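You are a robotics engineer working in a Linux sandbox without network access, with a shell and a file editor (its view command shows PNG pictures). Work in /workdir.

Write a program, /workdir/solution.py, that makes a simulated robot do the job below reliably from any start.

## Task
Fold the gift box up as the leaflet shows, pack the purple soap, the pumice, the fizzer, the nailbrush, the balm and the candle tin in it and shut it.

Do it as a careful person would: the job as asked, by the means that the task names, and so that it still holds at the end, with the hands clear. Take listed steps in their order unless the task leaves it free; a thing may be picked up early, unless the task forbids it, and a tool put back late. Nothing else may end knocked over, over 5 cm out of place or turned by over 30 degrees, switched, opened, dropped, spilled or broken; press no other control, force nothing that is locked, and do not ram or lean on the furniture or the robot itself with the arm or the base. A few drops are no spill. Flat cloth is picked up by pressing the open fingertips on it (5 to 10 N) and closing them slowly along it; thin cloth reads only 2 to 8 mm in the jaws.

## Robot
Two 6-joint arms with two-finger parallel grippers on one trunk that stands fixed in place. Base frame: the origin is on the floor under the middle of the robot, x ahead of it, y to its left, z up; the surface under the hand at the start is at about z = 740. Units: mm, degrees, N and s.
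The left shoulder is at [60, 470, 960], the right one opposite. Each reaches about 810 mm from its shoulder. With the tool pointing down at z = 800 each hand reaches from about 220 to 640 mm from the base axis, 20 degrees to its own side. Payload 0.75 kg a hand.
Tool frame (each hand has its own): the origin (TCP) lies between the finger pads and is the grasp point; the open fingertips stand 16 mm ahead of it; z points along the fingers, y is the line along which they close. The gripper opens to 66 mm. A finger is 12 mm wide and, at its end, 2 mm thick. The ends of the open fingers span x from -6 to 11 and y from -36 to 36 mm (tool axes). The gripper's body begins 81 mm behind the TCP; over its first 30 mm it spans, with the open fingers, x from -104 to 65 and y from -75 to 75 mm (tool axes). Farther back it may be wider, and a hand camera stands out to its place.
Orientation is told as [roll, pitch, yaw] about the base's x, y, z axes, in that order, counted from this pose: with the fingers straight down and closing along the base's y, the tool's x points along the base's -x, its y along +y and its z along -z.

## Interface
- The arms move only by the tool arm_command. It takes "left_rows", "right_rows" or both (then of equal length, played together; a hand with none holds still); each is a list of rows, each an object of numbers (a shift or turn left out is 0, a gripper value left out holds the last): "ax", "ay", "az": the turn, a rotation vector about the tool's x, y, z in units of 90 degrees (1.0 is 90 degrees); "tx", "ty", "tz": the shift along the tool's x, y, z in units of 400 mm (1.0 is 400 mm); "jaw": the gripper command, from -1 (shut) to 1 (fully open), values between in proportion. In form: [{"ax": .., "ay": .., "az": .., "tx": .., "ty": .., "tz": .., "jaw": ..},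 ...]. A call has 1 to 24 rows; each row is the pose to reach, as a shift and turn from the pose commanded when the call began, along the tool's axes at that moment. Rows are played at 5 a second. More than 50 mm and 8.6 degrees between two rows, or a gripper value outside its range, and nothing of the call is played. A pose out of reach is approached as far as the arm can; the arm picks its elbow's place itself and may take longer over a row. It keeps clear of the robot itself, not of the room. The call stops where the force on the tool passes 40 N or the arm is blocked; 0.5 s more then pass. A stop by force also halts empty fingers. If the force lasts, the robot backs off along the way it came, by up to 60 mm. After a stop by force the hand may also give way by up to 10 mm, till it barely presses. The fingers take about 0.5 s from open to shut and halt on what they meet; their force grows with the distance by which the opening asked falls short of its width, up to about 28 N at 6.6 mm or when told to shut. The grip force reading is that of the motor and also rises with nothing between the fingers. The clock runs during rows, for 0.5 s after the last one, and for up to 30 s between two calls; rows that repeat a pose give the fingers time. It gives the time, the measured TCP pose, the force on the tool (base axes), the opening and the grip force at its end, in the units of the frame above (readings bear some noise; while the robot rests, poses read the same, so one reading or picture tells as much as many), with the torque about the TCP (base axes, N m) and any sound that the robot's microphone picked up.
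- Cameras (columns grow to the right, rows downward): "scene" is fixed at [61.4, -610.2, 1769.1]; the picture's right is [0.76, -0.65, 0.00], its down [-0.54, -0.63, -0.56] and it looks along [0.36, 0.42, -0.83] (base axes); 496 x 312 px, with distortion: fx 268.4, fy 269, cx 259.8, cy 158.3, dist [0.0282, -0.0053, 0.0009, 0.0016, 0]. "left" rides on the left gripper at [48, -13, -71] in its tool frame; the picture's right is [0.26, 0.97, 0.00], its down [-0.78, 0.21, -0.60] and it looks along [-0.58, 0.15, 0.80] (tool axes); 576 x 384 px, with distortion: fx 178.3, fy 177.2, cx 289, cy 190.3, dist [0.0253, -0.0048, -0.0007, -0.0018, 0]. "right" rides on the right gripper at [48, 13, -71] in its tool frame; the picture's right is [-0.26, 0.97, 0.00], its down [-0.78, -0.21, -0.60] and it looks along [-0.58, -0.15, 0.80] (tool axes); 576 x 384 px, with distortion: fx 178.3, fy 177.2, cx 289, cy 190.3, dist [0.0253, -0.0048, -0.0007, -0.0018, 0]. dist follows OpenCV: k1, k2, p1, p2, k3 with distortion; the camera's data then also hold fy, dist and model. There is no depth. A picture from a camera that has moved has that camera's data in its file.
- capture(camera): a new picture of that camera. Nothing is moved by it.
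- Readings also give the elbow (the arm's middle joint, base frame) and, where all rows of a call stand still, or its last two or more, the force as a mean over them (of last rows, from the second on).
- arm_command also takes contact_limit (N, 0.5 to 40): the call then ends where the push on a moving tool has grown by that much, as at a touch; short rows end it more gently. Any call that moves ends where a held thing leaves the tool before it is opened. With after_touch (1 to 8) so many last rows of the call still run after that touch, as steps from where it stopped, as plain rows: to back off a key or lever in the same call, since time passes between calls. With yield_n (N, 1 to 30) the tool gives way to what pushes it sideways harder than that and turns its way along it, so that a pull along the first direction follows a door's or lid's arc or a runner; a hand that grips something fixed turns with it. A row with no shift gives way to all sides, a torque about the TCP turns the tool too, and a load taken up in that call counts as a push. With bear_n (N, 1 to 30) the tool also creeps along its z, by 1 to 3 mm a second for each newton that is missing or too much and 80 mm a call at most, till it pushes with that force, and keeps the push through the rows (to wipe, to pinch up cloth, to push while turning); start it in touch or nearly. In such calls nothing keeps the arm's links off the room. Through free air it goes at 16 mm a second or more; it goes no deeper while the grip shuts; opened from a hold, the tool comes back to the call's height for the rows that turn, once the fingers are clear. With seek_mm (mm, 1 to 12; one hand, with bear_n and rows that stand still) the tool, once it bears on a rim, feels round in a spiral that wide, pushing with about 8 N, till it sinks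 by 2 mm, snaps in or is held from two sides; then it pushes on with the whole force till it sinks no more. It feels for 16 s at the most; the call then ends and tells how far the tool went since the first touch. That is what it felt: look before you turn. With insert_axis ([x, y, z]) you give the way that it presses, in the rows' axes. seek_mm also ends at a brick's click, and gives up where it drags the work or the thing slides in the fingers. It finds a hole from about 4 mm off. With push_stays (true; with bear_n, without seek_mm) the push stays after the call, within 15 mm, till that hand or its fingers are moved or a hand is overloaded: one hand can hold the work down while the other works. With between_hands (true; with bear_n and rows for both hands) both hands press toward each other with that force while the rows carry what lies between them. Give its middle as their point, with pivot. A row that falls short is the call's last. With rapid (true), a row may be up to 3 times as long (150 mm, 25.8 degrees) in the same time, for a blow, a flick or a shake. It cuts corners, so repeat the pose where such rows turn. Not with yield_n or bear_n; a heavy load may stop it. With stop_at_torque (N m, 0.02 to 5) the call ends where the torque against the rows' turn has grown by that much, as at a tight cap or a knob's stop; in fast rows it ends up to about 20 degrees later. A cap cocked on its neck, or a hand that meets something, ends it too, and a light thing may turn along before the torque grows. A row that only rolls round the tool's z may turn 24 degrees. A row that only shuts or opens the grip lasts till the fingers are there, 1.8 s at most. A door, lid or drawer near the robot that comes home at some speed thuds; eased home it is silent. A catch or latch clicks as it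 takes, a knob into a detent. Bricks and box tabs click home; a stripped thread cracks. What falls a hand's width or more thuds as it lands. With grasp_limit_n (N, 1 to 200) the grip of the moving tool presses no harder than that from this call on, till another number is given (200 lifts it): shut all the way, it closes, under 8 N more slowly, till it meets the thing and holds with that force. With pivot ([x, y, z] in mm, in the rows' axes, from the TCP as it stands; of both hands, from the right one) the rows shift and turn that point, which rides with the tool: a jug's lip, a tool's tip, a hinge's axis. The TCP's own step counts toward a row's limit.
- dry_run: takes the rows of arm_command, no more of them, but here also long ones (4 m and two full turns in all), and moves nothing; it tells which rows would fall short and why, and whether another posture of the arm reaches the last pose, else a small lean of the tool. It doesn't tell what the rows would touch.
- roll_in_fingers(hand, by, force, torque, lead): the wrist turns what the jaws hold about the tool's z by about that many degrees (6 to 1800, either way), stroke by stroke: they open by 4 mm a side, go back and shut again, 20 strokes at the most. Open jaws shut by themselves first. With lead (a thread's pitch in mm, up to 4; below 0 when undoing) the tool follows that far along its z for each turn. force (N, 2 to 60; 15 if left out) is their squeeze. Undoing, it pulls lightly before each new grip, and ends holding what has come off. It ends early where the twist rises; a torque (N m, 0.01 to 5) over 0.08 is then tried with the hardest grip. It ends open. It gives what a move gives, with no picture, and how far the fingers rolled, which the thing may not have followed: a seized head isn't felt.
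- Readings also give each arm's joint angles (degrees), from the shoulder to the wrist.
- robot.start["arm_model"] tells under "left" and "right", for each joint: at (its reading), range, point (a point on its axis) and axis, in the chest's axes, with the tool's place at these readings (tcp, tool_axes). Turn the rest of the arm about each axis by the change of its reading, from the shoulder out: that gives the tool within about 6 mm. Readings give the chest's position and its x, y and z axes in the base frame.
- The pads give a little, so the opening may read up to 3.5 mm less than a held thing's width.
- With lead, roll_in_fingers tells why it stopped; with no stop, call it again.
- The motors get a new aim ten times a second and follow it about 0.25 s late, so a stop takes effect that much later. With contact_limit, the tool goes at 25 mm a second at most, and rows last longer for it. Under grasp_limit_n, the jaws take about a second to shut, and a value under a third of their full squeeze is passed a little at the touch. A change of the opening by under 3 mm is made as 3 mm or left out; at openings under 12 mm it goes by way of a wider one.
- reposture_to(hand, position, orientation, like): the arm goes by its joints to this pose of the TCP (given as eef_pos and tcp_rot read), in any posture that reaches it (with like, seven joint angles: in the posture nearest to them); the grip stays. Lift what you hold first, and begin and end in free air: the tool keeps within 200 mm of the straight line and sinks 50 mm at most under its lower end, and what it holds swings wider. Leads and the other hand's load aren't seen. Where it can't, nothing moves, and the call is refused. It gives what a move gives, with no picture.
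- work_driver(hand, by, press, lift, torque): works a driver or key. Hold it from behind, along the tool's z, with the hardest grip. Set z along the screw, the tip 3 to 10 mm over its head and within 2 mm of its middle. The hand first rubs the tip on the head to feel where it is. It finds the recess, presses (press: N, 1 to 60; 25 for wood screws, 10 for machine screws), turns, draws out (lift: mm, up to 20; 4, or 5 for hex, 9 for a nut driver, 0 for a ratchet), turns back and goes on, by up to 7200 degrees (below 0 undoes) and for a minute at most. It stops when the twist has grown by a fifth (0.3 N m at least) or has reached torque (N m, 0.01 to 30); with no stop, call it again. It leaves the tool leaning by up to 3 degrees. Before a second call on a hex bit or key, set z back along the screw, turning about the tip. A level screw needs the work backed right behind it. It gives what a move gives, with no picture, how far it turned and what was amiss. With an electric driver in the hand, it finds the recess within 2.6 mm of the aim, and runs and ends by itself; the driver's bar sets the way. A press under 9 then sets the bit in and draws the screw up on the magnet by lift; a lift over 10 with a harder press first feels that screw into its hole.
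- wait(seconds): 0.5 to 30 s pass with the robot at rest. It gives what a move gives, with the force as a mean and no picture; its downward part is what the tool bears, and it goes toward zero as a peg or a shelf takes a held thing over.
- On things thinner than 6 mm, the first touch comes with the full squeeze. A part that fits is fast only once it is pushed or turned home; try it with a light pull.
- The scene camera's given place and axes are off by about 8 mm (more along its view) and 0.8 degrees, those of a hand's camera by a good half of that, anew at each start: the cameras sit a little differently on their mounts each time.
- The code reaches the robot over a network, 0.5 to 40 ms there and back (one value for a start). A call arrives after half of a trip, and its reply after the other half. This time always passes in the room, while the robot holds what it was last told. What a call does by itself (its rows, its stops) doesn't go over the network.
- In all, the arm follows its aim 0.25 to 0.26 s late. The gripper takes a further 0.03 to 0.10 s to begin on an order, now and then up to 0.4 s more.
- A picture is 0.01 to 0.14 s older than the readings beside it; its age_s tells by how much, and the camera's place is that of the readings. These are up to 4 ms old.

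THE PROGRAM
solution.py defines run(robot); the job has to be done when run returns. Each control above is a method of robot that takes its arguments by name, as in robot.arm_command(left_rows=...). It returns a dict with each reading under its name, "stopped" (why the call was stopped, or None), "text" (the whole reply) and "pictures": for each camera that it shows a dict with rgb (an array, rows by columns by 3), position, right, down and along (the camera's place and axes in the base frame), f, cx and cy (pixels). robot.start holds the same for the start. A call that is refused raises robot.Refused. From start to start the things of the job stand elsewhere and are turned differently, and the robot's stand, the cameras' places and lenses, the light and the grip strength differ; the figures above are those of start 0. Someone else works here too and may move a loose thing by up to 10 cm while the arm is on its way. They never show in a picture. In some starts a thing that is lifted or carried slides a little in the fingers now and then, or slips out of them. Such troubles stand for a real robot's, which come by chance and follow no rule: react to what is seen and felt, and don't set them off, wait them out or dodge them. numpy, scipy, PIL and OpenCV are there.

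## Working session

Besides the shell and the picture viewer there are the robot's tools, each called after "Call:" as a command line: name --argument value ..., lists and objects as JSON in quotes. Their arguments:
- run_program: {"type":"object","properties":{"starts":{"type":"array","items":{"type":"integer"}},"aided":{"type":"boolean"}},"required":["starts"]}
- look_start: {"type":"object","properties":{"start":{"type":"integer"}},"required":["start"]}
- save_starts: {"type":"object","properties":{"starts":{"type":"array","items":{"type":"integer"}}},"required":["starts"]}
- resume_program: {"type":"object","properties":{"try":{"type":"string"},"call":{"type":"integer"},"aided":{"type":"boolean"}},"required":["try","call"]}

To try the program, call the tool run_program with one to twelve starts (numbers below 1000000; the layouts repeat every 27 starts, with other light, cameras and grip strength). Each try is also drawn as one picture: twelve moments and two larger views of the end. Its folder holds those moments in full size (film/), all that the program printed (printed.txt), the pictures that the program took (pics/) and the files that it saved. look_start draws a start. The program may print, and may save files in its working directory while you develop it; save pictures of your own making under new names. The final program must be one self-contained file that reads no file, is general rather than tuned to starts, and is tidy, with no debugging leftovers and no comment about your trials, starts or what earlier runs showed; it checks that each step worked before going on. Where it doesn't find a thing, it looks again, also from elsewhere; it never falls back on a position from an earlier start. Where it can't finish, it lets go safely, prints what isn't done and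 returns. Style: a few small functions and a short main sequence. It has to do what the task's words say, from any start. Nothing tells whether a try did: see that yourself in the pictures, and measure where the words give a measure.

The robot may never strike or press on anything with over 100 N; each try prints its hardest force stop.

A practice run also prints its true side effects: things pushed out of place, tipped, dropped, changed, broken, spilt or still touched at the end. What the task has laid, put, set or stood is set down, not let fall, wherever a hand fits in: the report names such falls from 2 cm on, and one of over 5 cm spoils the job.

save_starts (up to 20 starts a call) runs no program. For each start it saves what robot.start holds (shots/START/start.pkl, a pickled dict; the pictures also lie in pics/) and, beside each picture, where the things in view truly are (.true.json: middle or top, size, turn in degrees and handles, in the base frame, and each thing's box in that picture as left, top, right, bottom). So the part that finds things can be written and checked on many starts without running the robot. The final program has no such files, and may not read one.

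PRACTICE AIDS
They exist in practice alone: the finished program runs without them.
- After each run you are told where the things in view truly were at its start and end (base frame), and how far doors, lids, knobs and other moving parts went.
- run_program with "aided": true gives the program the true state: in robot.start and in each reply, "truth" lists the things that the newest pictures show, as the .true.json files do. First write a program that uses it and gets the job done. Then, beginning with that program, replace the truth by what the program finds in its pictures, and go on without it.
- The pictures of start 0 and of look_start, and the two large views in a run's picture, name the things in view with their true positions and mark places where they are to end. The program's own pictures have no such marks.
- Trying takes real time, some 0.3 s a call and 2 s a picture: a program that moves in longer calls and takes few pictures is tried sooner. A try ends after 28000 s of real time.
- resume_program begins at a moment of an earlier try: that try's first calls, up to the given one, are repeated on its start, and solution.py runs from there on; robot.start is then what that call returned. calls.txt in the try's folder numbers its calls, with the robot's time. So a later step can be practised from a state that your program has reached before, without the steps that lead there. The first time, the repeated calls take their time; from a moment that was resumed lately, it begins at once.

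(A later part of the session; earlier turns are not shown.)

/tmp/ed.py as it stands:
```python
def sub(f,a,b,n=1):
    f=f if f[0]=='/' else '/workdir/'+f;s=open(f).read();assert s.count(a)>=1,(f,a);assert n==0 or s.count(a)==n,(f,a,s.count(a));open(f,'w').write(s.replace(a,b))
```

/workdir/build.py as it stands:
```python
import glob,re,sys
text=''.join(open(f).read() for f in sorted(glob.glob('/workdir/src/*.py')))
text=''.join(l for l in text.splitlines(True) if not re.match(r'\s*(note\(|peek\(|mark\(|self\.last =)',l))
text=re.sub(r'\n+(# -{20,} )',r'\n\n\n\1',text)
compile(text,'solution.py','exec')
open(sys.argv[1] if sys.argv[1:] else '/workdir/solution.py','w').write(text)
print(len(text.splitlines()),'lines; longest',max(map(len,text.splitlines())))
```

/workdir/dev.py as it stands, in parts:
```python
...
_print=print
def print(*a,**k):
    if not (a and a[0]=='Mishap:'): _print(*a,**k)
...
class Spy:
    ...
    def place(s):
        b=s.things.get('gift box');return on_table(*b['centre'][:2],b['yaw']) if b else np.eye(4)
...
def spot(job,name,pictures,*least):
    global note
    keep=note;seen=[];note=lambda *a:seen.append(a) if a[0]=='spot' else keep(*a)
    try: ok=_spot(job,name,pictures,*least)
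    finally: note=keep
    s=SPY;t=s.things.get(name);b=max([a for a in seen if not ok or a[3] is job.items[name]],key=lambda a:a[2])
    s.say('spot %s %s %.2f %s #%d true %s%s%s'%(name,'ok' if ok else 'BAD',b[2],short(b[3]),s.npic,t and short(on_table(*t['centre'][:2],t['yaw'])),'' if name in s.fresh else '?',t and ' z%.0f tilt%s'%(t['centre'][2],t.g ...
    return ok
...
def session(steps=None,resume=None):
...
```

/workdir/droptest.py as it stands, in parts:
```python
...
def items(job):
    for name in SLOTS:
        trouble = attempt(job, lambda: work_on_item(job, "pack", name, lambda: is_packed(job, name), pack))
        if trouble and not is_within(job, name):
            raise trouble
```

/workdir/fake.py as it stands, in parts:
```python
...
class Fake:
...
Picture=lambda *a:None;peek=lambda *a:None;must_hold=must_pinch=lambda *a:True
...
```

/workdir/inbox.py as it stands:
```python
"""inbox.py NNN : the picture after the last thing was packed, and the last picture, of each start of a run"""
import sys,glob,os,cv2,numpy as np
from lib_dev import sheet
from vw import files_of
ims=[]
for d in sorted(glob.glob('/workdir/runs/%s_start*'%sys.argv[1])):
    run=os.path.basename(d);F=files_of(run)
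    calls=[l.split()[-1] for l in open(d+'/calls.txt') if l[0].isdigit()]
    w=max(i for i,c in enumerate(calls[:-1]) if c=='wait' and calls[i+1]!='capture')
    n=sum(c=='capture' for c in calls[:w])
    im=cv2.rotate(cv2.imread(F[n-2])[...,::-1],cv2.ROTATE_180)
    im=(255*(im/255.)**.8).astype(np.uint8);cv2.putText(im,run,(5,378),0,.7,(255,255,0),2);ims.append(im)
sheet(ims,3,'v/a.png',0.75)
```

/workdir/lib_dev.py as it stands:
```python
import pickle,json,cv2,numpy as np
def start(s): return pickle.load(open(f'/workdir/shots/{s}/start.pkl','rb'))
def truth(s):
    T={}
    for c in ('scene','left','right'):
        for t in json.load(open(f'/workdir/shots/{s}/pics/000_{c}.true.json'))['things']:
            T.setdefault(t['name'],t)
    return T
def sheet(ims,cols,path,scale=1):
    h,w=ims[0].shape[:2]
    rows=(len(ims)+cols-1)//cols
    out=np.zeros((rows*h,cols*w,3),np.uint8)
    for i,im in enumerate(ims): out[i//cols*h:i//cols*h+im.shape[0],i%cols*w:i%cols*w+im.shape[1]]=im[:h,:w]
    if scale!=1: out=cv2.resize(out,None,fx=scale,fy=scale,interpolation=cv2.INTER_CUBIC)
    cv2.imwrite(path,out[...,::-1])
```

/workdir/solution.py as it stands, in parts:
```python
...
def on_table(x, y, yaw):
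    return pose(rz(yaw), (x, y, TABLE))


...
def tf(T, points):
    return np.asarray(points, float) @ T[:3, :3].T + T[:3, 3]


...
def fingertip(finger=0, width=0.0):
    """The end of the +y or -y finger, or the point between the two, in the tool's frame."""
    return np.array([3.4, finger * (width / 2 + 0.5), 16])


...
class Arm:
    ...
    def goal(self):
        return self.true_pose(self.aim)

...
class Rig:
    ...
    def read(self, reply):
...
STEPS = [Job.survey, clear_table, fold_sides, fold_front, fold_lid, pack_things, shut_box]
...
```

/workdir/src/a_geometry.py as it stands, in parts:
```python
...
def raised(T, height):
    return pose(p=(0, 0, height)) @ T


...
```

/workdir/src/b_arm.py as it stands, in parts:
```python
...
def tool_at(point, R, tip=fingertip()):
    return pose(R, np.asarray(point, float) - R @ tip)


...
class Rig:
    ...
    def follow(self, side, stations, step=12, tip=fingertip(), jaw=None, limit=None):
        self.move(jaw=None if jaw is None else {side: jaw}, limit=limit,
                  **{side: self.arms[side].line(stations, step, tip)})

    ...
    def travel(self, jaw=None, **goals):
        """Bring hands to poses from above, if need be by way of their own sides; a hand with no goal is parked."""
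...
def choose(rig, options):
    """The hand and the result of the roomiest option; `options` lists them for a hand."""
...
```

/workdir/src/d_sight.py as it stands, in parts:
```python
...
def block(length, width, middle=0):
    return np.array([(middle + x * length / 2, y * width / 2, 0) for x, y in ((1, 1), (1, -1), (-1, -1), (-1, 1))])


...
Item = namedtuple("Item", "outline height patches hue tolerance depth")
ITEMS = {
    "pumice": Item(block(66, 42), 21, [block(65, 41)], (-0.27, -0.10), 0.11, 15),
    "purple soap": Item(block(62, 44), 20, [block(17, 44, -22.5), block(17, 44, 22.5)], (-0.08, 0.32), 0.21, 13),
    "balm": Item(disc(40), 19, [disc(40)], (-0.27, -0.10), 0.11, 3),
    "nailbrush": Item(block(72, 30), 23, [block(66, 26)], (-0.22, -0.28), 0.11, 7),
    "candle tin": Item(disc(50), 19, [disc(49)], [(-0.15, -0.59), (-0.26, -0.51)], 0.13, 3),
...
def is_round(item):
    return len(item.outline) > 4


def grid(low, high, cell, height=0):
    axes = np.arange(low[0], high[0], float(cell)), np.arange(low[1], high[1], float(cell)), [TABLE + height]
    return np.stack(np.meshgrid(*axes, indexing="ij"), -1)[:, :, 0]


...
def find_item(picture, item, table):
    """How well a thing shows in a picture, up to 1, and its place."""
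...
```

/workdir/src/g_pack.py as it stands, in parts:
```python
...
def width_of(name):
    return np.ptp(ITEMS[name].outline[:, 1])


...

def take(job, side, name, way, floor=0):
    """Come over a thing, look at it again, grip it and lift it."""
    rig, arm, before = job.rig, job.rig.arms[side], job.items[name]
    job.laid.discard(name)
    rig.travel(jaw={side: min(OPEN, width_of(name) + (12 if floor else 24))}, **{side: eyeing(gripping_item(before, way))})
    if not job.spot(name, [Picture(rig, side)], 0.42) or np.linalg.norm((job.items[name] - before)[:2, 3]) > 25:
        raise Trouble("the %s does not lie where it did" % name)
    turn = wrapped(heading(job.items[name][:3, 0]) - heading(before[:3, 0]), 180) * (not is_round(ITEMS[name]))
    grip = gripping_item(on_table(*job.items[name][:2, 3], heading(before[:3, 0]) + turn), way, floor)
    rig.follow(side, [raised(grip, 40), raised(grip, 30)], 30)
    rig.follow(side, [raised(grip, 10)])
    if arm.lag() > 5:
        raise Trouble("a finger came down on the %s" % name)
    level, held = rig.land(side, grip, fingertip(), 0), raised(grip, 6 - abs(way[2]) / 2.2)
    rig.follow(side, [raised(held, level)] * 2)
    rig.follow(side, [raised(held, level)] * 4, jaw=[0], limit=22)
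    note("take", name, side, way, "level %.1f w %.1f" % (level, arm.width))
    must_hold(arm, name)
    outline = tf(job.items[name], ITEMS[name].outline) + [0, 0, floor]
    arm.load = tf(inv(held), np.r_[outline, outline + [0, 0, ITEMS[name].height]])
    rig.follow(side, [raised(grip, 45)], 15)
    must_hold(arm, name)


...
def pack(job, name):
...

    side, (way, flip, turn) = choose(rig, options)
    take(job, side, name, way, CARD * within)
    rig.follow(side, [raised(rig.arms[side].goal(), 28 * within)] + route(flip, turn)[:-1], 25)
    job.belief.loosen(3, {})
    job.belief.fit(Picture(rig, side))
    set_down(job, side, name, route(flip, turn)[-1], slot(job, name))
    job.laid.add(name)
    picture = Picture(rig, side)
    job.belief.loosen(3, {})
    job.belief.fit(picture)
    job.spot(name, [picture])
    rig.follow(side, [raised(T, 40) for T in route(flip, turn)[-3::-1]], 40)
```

View /workdir/v/a.png

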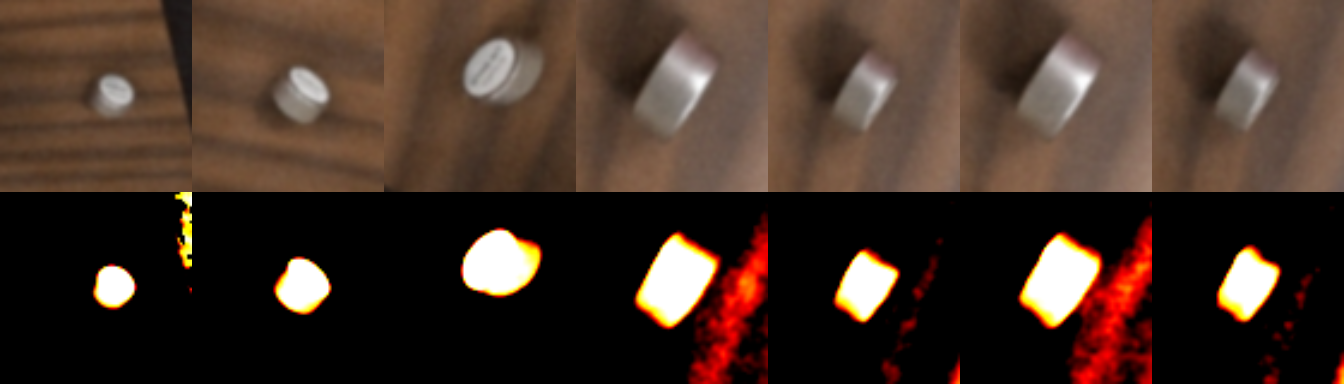

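```bash
cd /workdir; python3 - <<'E'
import sys; sys.path.insert(0,'/tmp')
from ed import sub
sub('src/d_sight.py','''def grid(low, high, cell, height=0):''','''def on_rim(item):
    """A round thing as it shows when it stands on its rim."""
    width = np.ptp(item.outline[:, 1])
    return Item(block(width, item.height), 0.7 * width, [block(0.85 * width, item.height)], item.hue, item.tolerance + 0.04, 0.4 * width)


def grid(low, high, cell, height=0):''')
sub('src/g_pack.py','''def take(job, side, name, way, floor=0):''','''def topple(job, name, picture):
    """Tip a round thing over if the picture shows it standing on its rim near where it was seen."""
    rig, (score, place) = job.rig, find_item(picture, on_rim(ITEMS[name]), job.rig.table)
    if score < 0.52 or np.linalg.norm((place - job.items[name])[:2, 3]) > 40:
        return
    top = place[:3, 3] + [0, 0, 0.72 * width_of(name)]
    axis = place[:3, 1] * np.copysign(1, place[:3, 1] @ ([430, 450 * np.sign(top[1]), 0] - top))
    side, (start, end) = choose(rig, lambda side: [
        ([raised(path[0], 60), *path], cost, 0, 8, path)
        for R, cost in natural_turns(side, top) for path in [[tool_at(top + d * axis, R) for d in (-35, 15)]]])
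    rig.travel(jaw={side: 0}, **{side: raised(start, 60)})
    rig.follow(side, [start, end], 10)
    rig.follow(side, [raised(end, 60)], 25)


def take(job, side, name, way, floor=0):''')
sub('src/g_pack.py','''    if not job.spot(name, [Picture(rig, side)], 0.42) or np.linalg.norm((job.items[name] - before)[:2, 3]) > 25:
''','''    picture = Picture(rig, side)
    seen = job.spot(name, [picture], 0.42)
    if is_round(ITEMS[name]) and not (seen or floor):
        topple(job, name, picture)
    if not seen or np.linalg.norm((job.items[name] - before)[:2, 3]) > 25:
''')
E
sed -n '/^def tool_at/,/^def /p' src/*.py | head -8; cat fake.py | head -90; (python3 inbox.py 101 2>&1 | tail -3)
```

```text
def tool_at(point, R, tip=fingertip()):
    return pose(R, np.asarray(point, float) - R @ tip)


def solid(*corners):
"""offline run of the plan on a robot that goes where it is told; perception is stubbed"""
import os,sys;os.makedirs('/tmp/fk',exist_ok=True);os.chdir('/tmp/fk');sys.path.insert(0,'/workdir')
from lib_dev import start,truth
exec(open('/workdir/dev.py').read())
class Fake:
    class Refused(Exception): pass
    def __init__(s,n):
        s.start=dict(start(n));s.truth=truth(n);s.T={k:pose(Rotation.from_euler('xyz',s.start[k+'_tcp_rot'],degrees=True).as_matrix()@DOWN,s.start[k+'_eef_pos']) for k in SIGN};s.w={k:66 for k in SIGN};s.t=0;s.n=0;s.warned=set()
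    def rep(s):
        r=dict(clock=s.t,stopped=None,text='',pictures=s.start['pictures'])
        for k,T in s.T.items():
            a=SPY.job.rig.arms[k];T=fk(k,a.aim)
            r.update({k+'_eef_pos':T[:3,3],k+'_tcp_rot':Rotation.from_matrix(T[:3,:3]@DOWN).as_euler('xyz',degrees=True),k+'_joint angles':np.insert(ik(k,T),2,0),k+'_width':s.w[k]+25*(a.jaw>5 or len(a.load)>0)*('roll' not in SPY.last),k+'_finger_force':10,k+'_ft_force':ZERO})
        return r
    def warn(s,what,*a):
        f=sys._getframe(2);st=[]
        while f: st.append(f.f_code.co_name if f.f_code.co_name in("call","move","follow","arm_command") else "%s:%d"%(f.f_code.co_name,f.f_lineno));f=f.f_back
        st=[x for x in st if x not in('call','move','follow','arm_command')][:2];key=(what,SPY.last,st[0])
        if key not in s.warned: s.warned.add(key);SPY.say('WARN %s %s %s %s'%(what,SPY.last,st,a))
    def arm_command(s,**kw):
        s.n+=1;T0=dict(s.T);n=max(len(kw.get(k+'_rows',[])) for k in SIGN);s.t+=n*.2+.5;job=SPY.job
        tree=cKDTree(np.concatenate([tf(job.box.panel(k),OUTLINE[1][OUTLINE[0]==i]) for i,k in enumerate(NAMES)]))
        for i in range(n):
            for k in SIGN:
                if k+'_rows' not in kw: continue
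                r=kw[k+'_rows'][i];T=T0[k]@twist(np.array([r[a] for a in('tx','ty','tz','ax','ay','az')])*np.repeat([400,90],3));d=untwist(inv(s.T[k])@T)
                if np.linalg.norm(d[:3])>50 or np.linalg.norm(d[3:])>8.6 or abs(r['jaw'])>1: s.warn('LONG ROW',k,d)
                s.T[k]=T;s.w[k]=(r['jaw']+1)*33
                P=tf(T,hand_points(s.w[k]))
                if np.maximum(P[:,0]-178,P[:,2]-835).min()<0: s.warn('ROBOT',k)
                if job.rig.gap(P).min()<5: s.warn('LEAFLET',k)
                g=tree.query(P[:len(GRIPPER_BODY)],distance_upper_bound=12)[0].min()
                a=job.rig.arms[k]
                if 'pack' in SPY.last and len(a.load) and tf(T,fingertip())[2]>800:
                    g2=tree.query(np.r_[P,tf(T,a.load)],distance_upper_bound=20)[0].min()
                    if g2<11: s.warn('LANE',k,round(g2))
                if job.rig.ceiling>130 and sys._getframe(3).f_code.co_name in('move','travel') and 'travel' in [f.name for f in traceback.extract_stack()] and tree.query(P,distance_upper_bound=15)[0].min()<15: s.warn('TRAVEL',k)
                if g<8 and any(w in SPY.last for w in('pack','put')): s.warn('BOX',k,round(g))
            g=cKDTree(tf(s.T['left'],hand_points(s.w['left']))).query(tf(s.T['right'],hand_points(s.w['right'])),distance_upper_bound=20)[0].min()
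            if g<18: s.warn('GAP',round(g))
        return s.rep()
    def reposture_to(s,hand,position,orientation,like): s.n+=1;s.t+=1;s.T[hand]=pose(Rotation.from_euler('xyz',orientation,degrees=True).as_matrix()@DOWN,position);return s.rep()
    def wait(s,seconds): s.t+=seconds;s.n+=1;return s.rep()
rng=np.random.default_rng(int(os.environ.get('SEED',0)))
def survey(job):
    T=SPY._r.truth
    for p in job.pictures(WIDE_VIEWS[2:0:-1]+WIDE_VIEWS[1:]+WIDE_VIEWS[:1]+LOW_VIEWS): pass
    b=T['gift box'];job.box.place=on_table(*b['centre'][:2],b['yaw'])
    for i,n in enumerate(ITEMS):
        t=T.get(n,dict(centre=[300,500*(1 if i<3 else -1)],yaw=0));job.items[n]=on_table(*t['centre'][:2],0 if is_round(ITEMS[n]) else t['yaw'])
    t=job.rig.table=Table.__new__(Table);G=grid(t.CORNER,(850,620),8);t.bare=np.ones(G.shape[:2],np.float32)
    x0=max(600,max(c[:,0].max() for c in job.box.corners())+20);L=(G[...,0]>x0)&(abs(G[...,1])<300)
    for p in job.items.values():
        if p[0,3]>x0-60: L&=G[...,1]*np.sign(p[1,3])<abs(p[1,3])-70
    t.gaps=np.minimum(cv2.distanceTransform(np.uint8(~L),cv2.DIST_L2,5)*8,120)
def review(job):
    job.rig.rise();box=job.box
    if sys._getframe(1).f_locals.get('trouble'): job.expect([]);return
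    g=dict(job.guesses[-1] if len(job.guesses)<3 or (job.guesses[-1].get(job.creases[0])!=112 and job.creases[:2]!=['flap','back']) else job.guesses[-2]);box.angle.update(g)
    if True: d=rng.normal(size=3)*[7,7,2.5];box.place=on_table(*box.place[:2,3]+d[:2],box.yaw()+d[2])
    job.rig.ceiling=max(110,max(c[:,2].max() for c in box.corners())-TABLE+40);job.expect([])
def fit(B,p,fingers=False):
    pass
STEPS[0]=Job.survey=survey;Job.review=review;Job.check=lambda *a:None;Job.spot=lambda *a:True;Belief.fit=fit
Picture=lambda *a:None;peek=lambda *a:None;must_hold=must_pinch=lambda *a:True
def seek(job,name): raise RuntimeError('seek '+name)
Job.seek=seek;Rig.anchor=lambda *a:None
_lock=lock_front
def lock_front(job,*a): job.rig.clicks=2;_lock(job,*a)
def ready(job):
    d=rng.normal(size=3)*[5,5,1.5];T=home(job.box,'front');job.box.place=on_table(*T[:2,3]+d[:2],heading(T[:3,0])+d[2])
    job.box.angle.update({k:89 for k in PANELS if 'side' in k or 'ear' in k or k in('front','rim','inner')})
if os.environ.get('LID'): STEPS[:]=[survey,ready,fold_lid]
for n in map(int,sys.argv[1:]):
    os.makedirs('/tmp/fk/%d'%n,exist_ok=True);os.chdir('/tmp/fk/%d'%n);print(n,end=' ');session()(Fake(n));L=open('log.txt').read().split('\n')
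    print('   carries:',[L[i-1].split('|')[0][13:].strip() for i,l in enumerate(L) if 'no room' in l],'parked',sum('== put' in l for l in L))
    for l in L:
        if 'WARN' in l or 'TROUBLE' in l: print('  ',l[:170])
```

View /workdir/v/a.png

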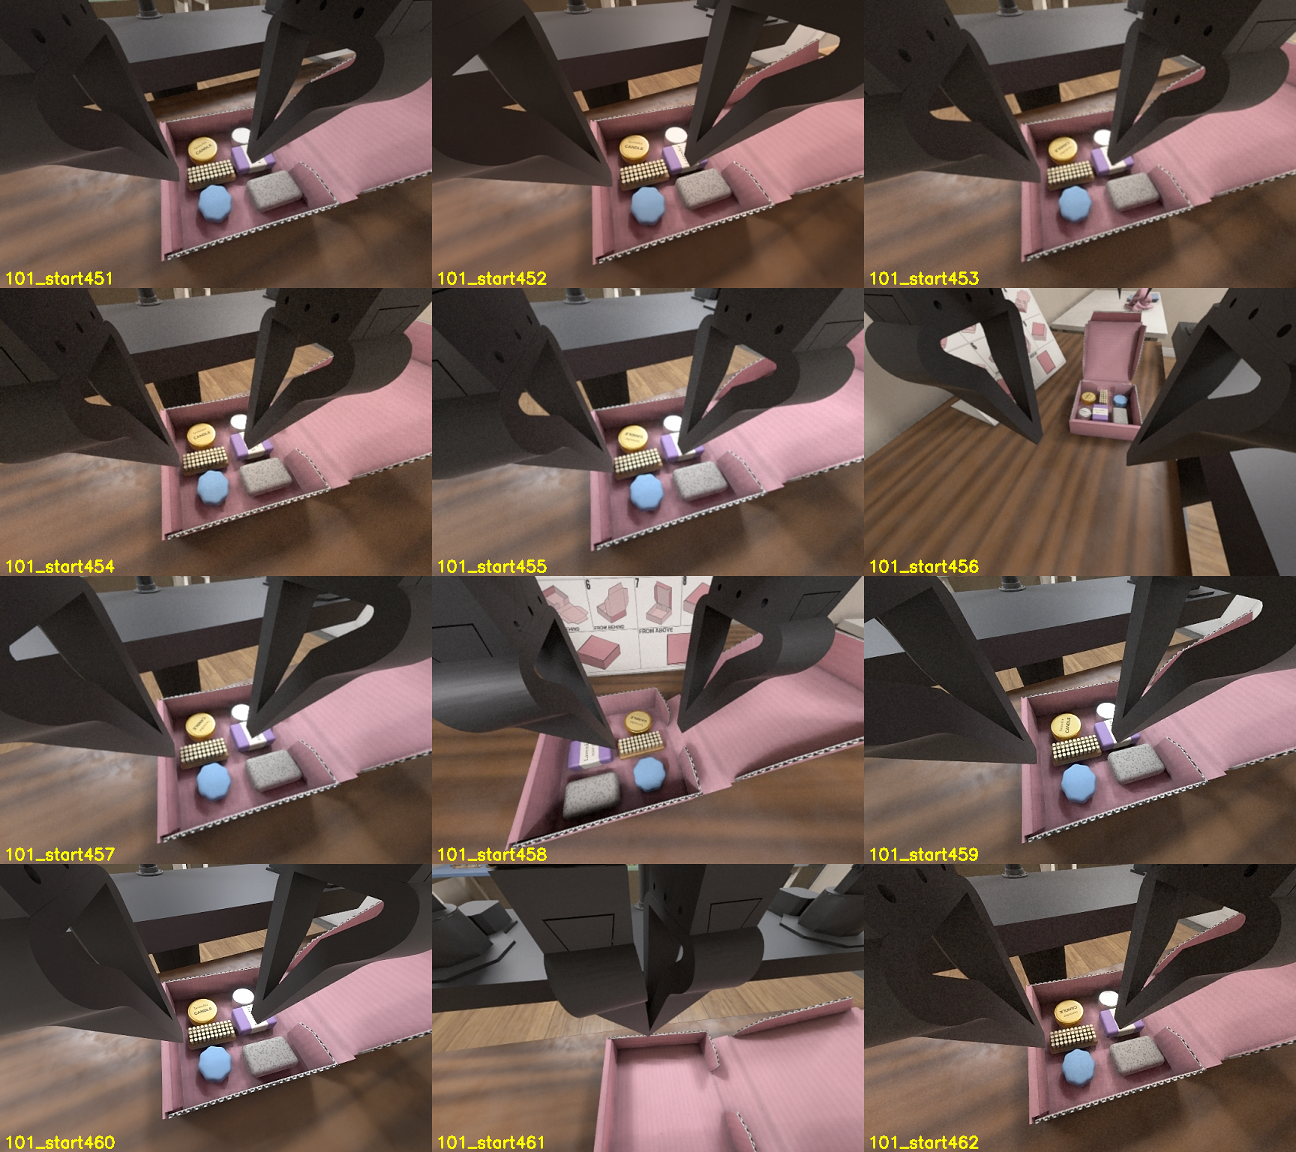

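```bash
cd /workdir; ls -dt runs/* | sed -n '25,36p'; for d in $(ls -dt runs/* | sed -n '25,32p'); do echo $d $(stat -c %y $d/calls.txt | cut -c12-19) $(tail -1 $d/solution.py) $(wc -l < $d/calls.txt); done; cat stub.sh; cat > /tmp/tp.py <<'E'
import sys;sys.argv=['x']
src=open('/workdir/fake.py').read();exec(src[:src.index("if os.environ.get('LID')")])
def tip(job):
    global find_item
    for x,y,yaw in ((536,468,69),(330,-500,10),(600,-420,130),(300,330,0),(480,250,45)):
        job.items['balm']=on_table(x,y,0);find_item=lambda *a:(0.7,on_table(x,y,yaw));job.rig.ceiling=170
        try: topple(job,'balm',None);_print('ok',x,y,{k:tf(a.goal(),fingertip()).round() for k,a in job.rig.arms.items()})
        except NoRoom: _print('no room',x,y)
STEPS[:]=[survey,ready,tip];os.chdir('/tmp/fk');session()(Fake(0));_print([l for l in open('log.txt') if 'WARN' in l or 'Error' in l])
E
python3 /tmp/tp.py; timeout 200 python3 fake.py 0 24 2>&1 | tail -8
```

```text
runs/099_start410
runs/098_start410
runs/097_start438
runs/097_start429
runs/097_start433
runs/097_start430
runs/097_start436
runs/097_start437
runs/097_start427
runs/097_start434
runs/097_start432
runs/097_start428
runs/099_start410 00:00:00 run=session([fold_lid],('092_start410',463)) 574
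runs/098_start410 00:00:00 run=session([fold_lid],('092_start410',463)) 690
runs/097_start438 00:00:00 attempt(job, job.rig.travel) 881
runs/097_start429 00:00:00 attempt(job, job.rig.travel) 868
runs/097_start433 00:00:00 attempt(job, job.rig.travel) 843
runs/097_start430 00:00:00 attempt(job, job.rig.travel) 843
runs/097_start436 00:00:00 attempt(job, job.rig.travel) 827
runs/097_start437 00:00:00 attempt(job, job.rig.travel) 840
#!/bin/bash
# stub.sh steps run call
echo "exec(open('/workdir/dev.py').read())
run=session([$1],('$2',$3))" > /workdir/solution.py
ok 536 468 {'left': array([522., 473., 829.]), 'right': array([ 441., -392., 1049.])}
ok 330 -500 {'left': array([ 382.,  399., 1027.]), 'right': array([ 327., -485.,  829.])}
ok 600 -420 {'left': array([ 382.,  399., 1027.]), 'right': array([ 588., -430.,  829.])}
ok 300 330 {'left': array([300., 345., 829.]), 'right': array([ 346., -407., 1023.])}
ok 480 250 {'left': array([469., 261., 829.]), 'right': array([ 346., -407., 1023.])}
DONE t=106 cpu=1
[]
0 DONE t=1112 cpu=23
   carries: ['fold in the back ear+', 'roll the front wall', 'er wing- left (0,0,1) level -0.0 lean 48 w 53.5 drift -8.1 trim 0.0'] parked 3
    541 1097 WARN GAP shut the lid ['order:225', 'shut_lid:525'] (17,)
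24 DONE t=1097 cpu=37
   carries: ['fold in the back ear-', 'roll the front wall'] parked 4
```

```bash
cd /workdir; python3 build.py; python3 -c "
import runpy;d=runpy.run_path('solution.py');print(d['run'],d['on_rim'](d['ITEMS']['candle tin'])[1:2])"; grep -n "note(\|peek(\|mark(" solution.py | head -3; cp -r src old/src_102; cp solution.py old/solution_102.py
```

```text
2012 lines; longest 147
<function run at 0x7f99cf155260> (np.float64(35.0),)
```

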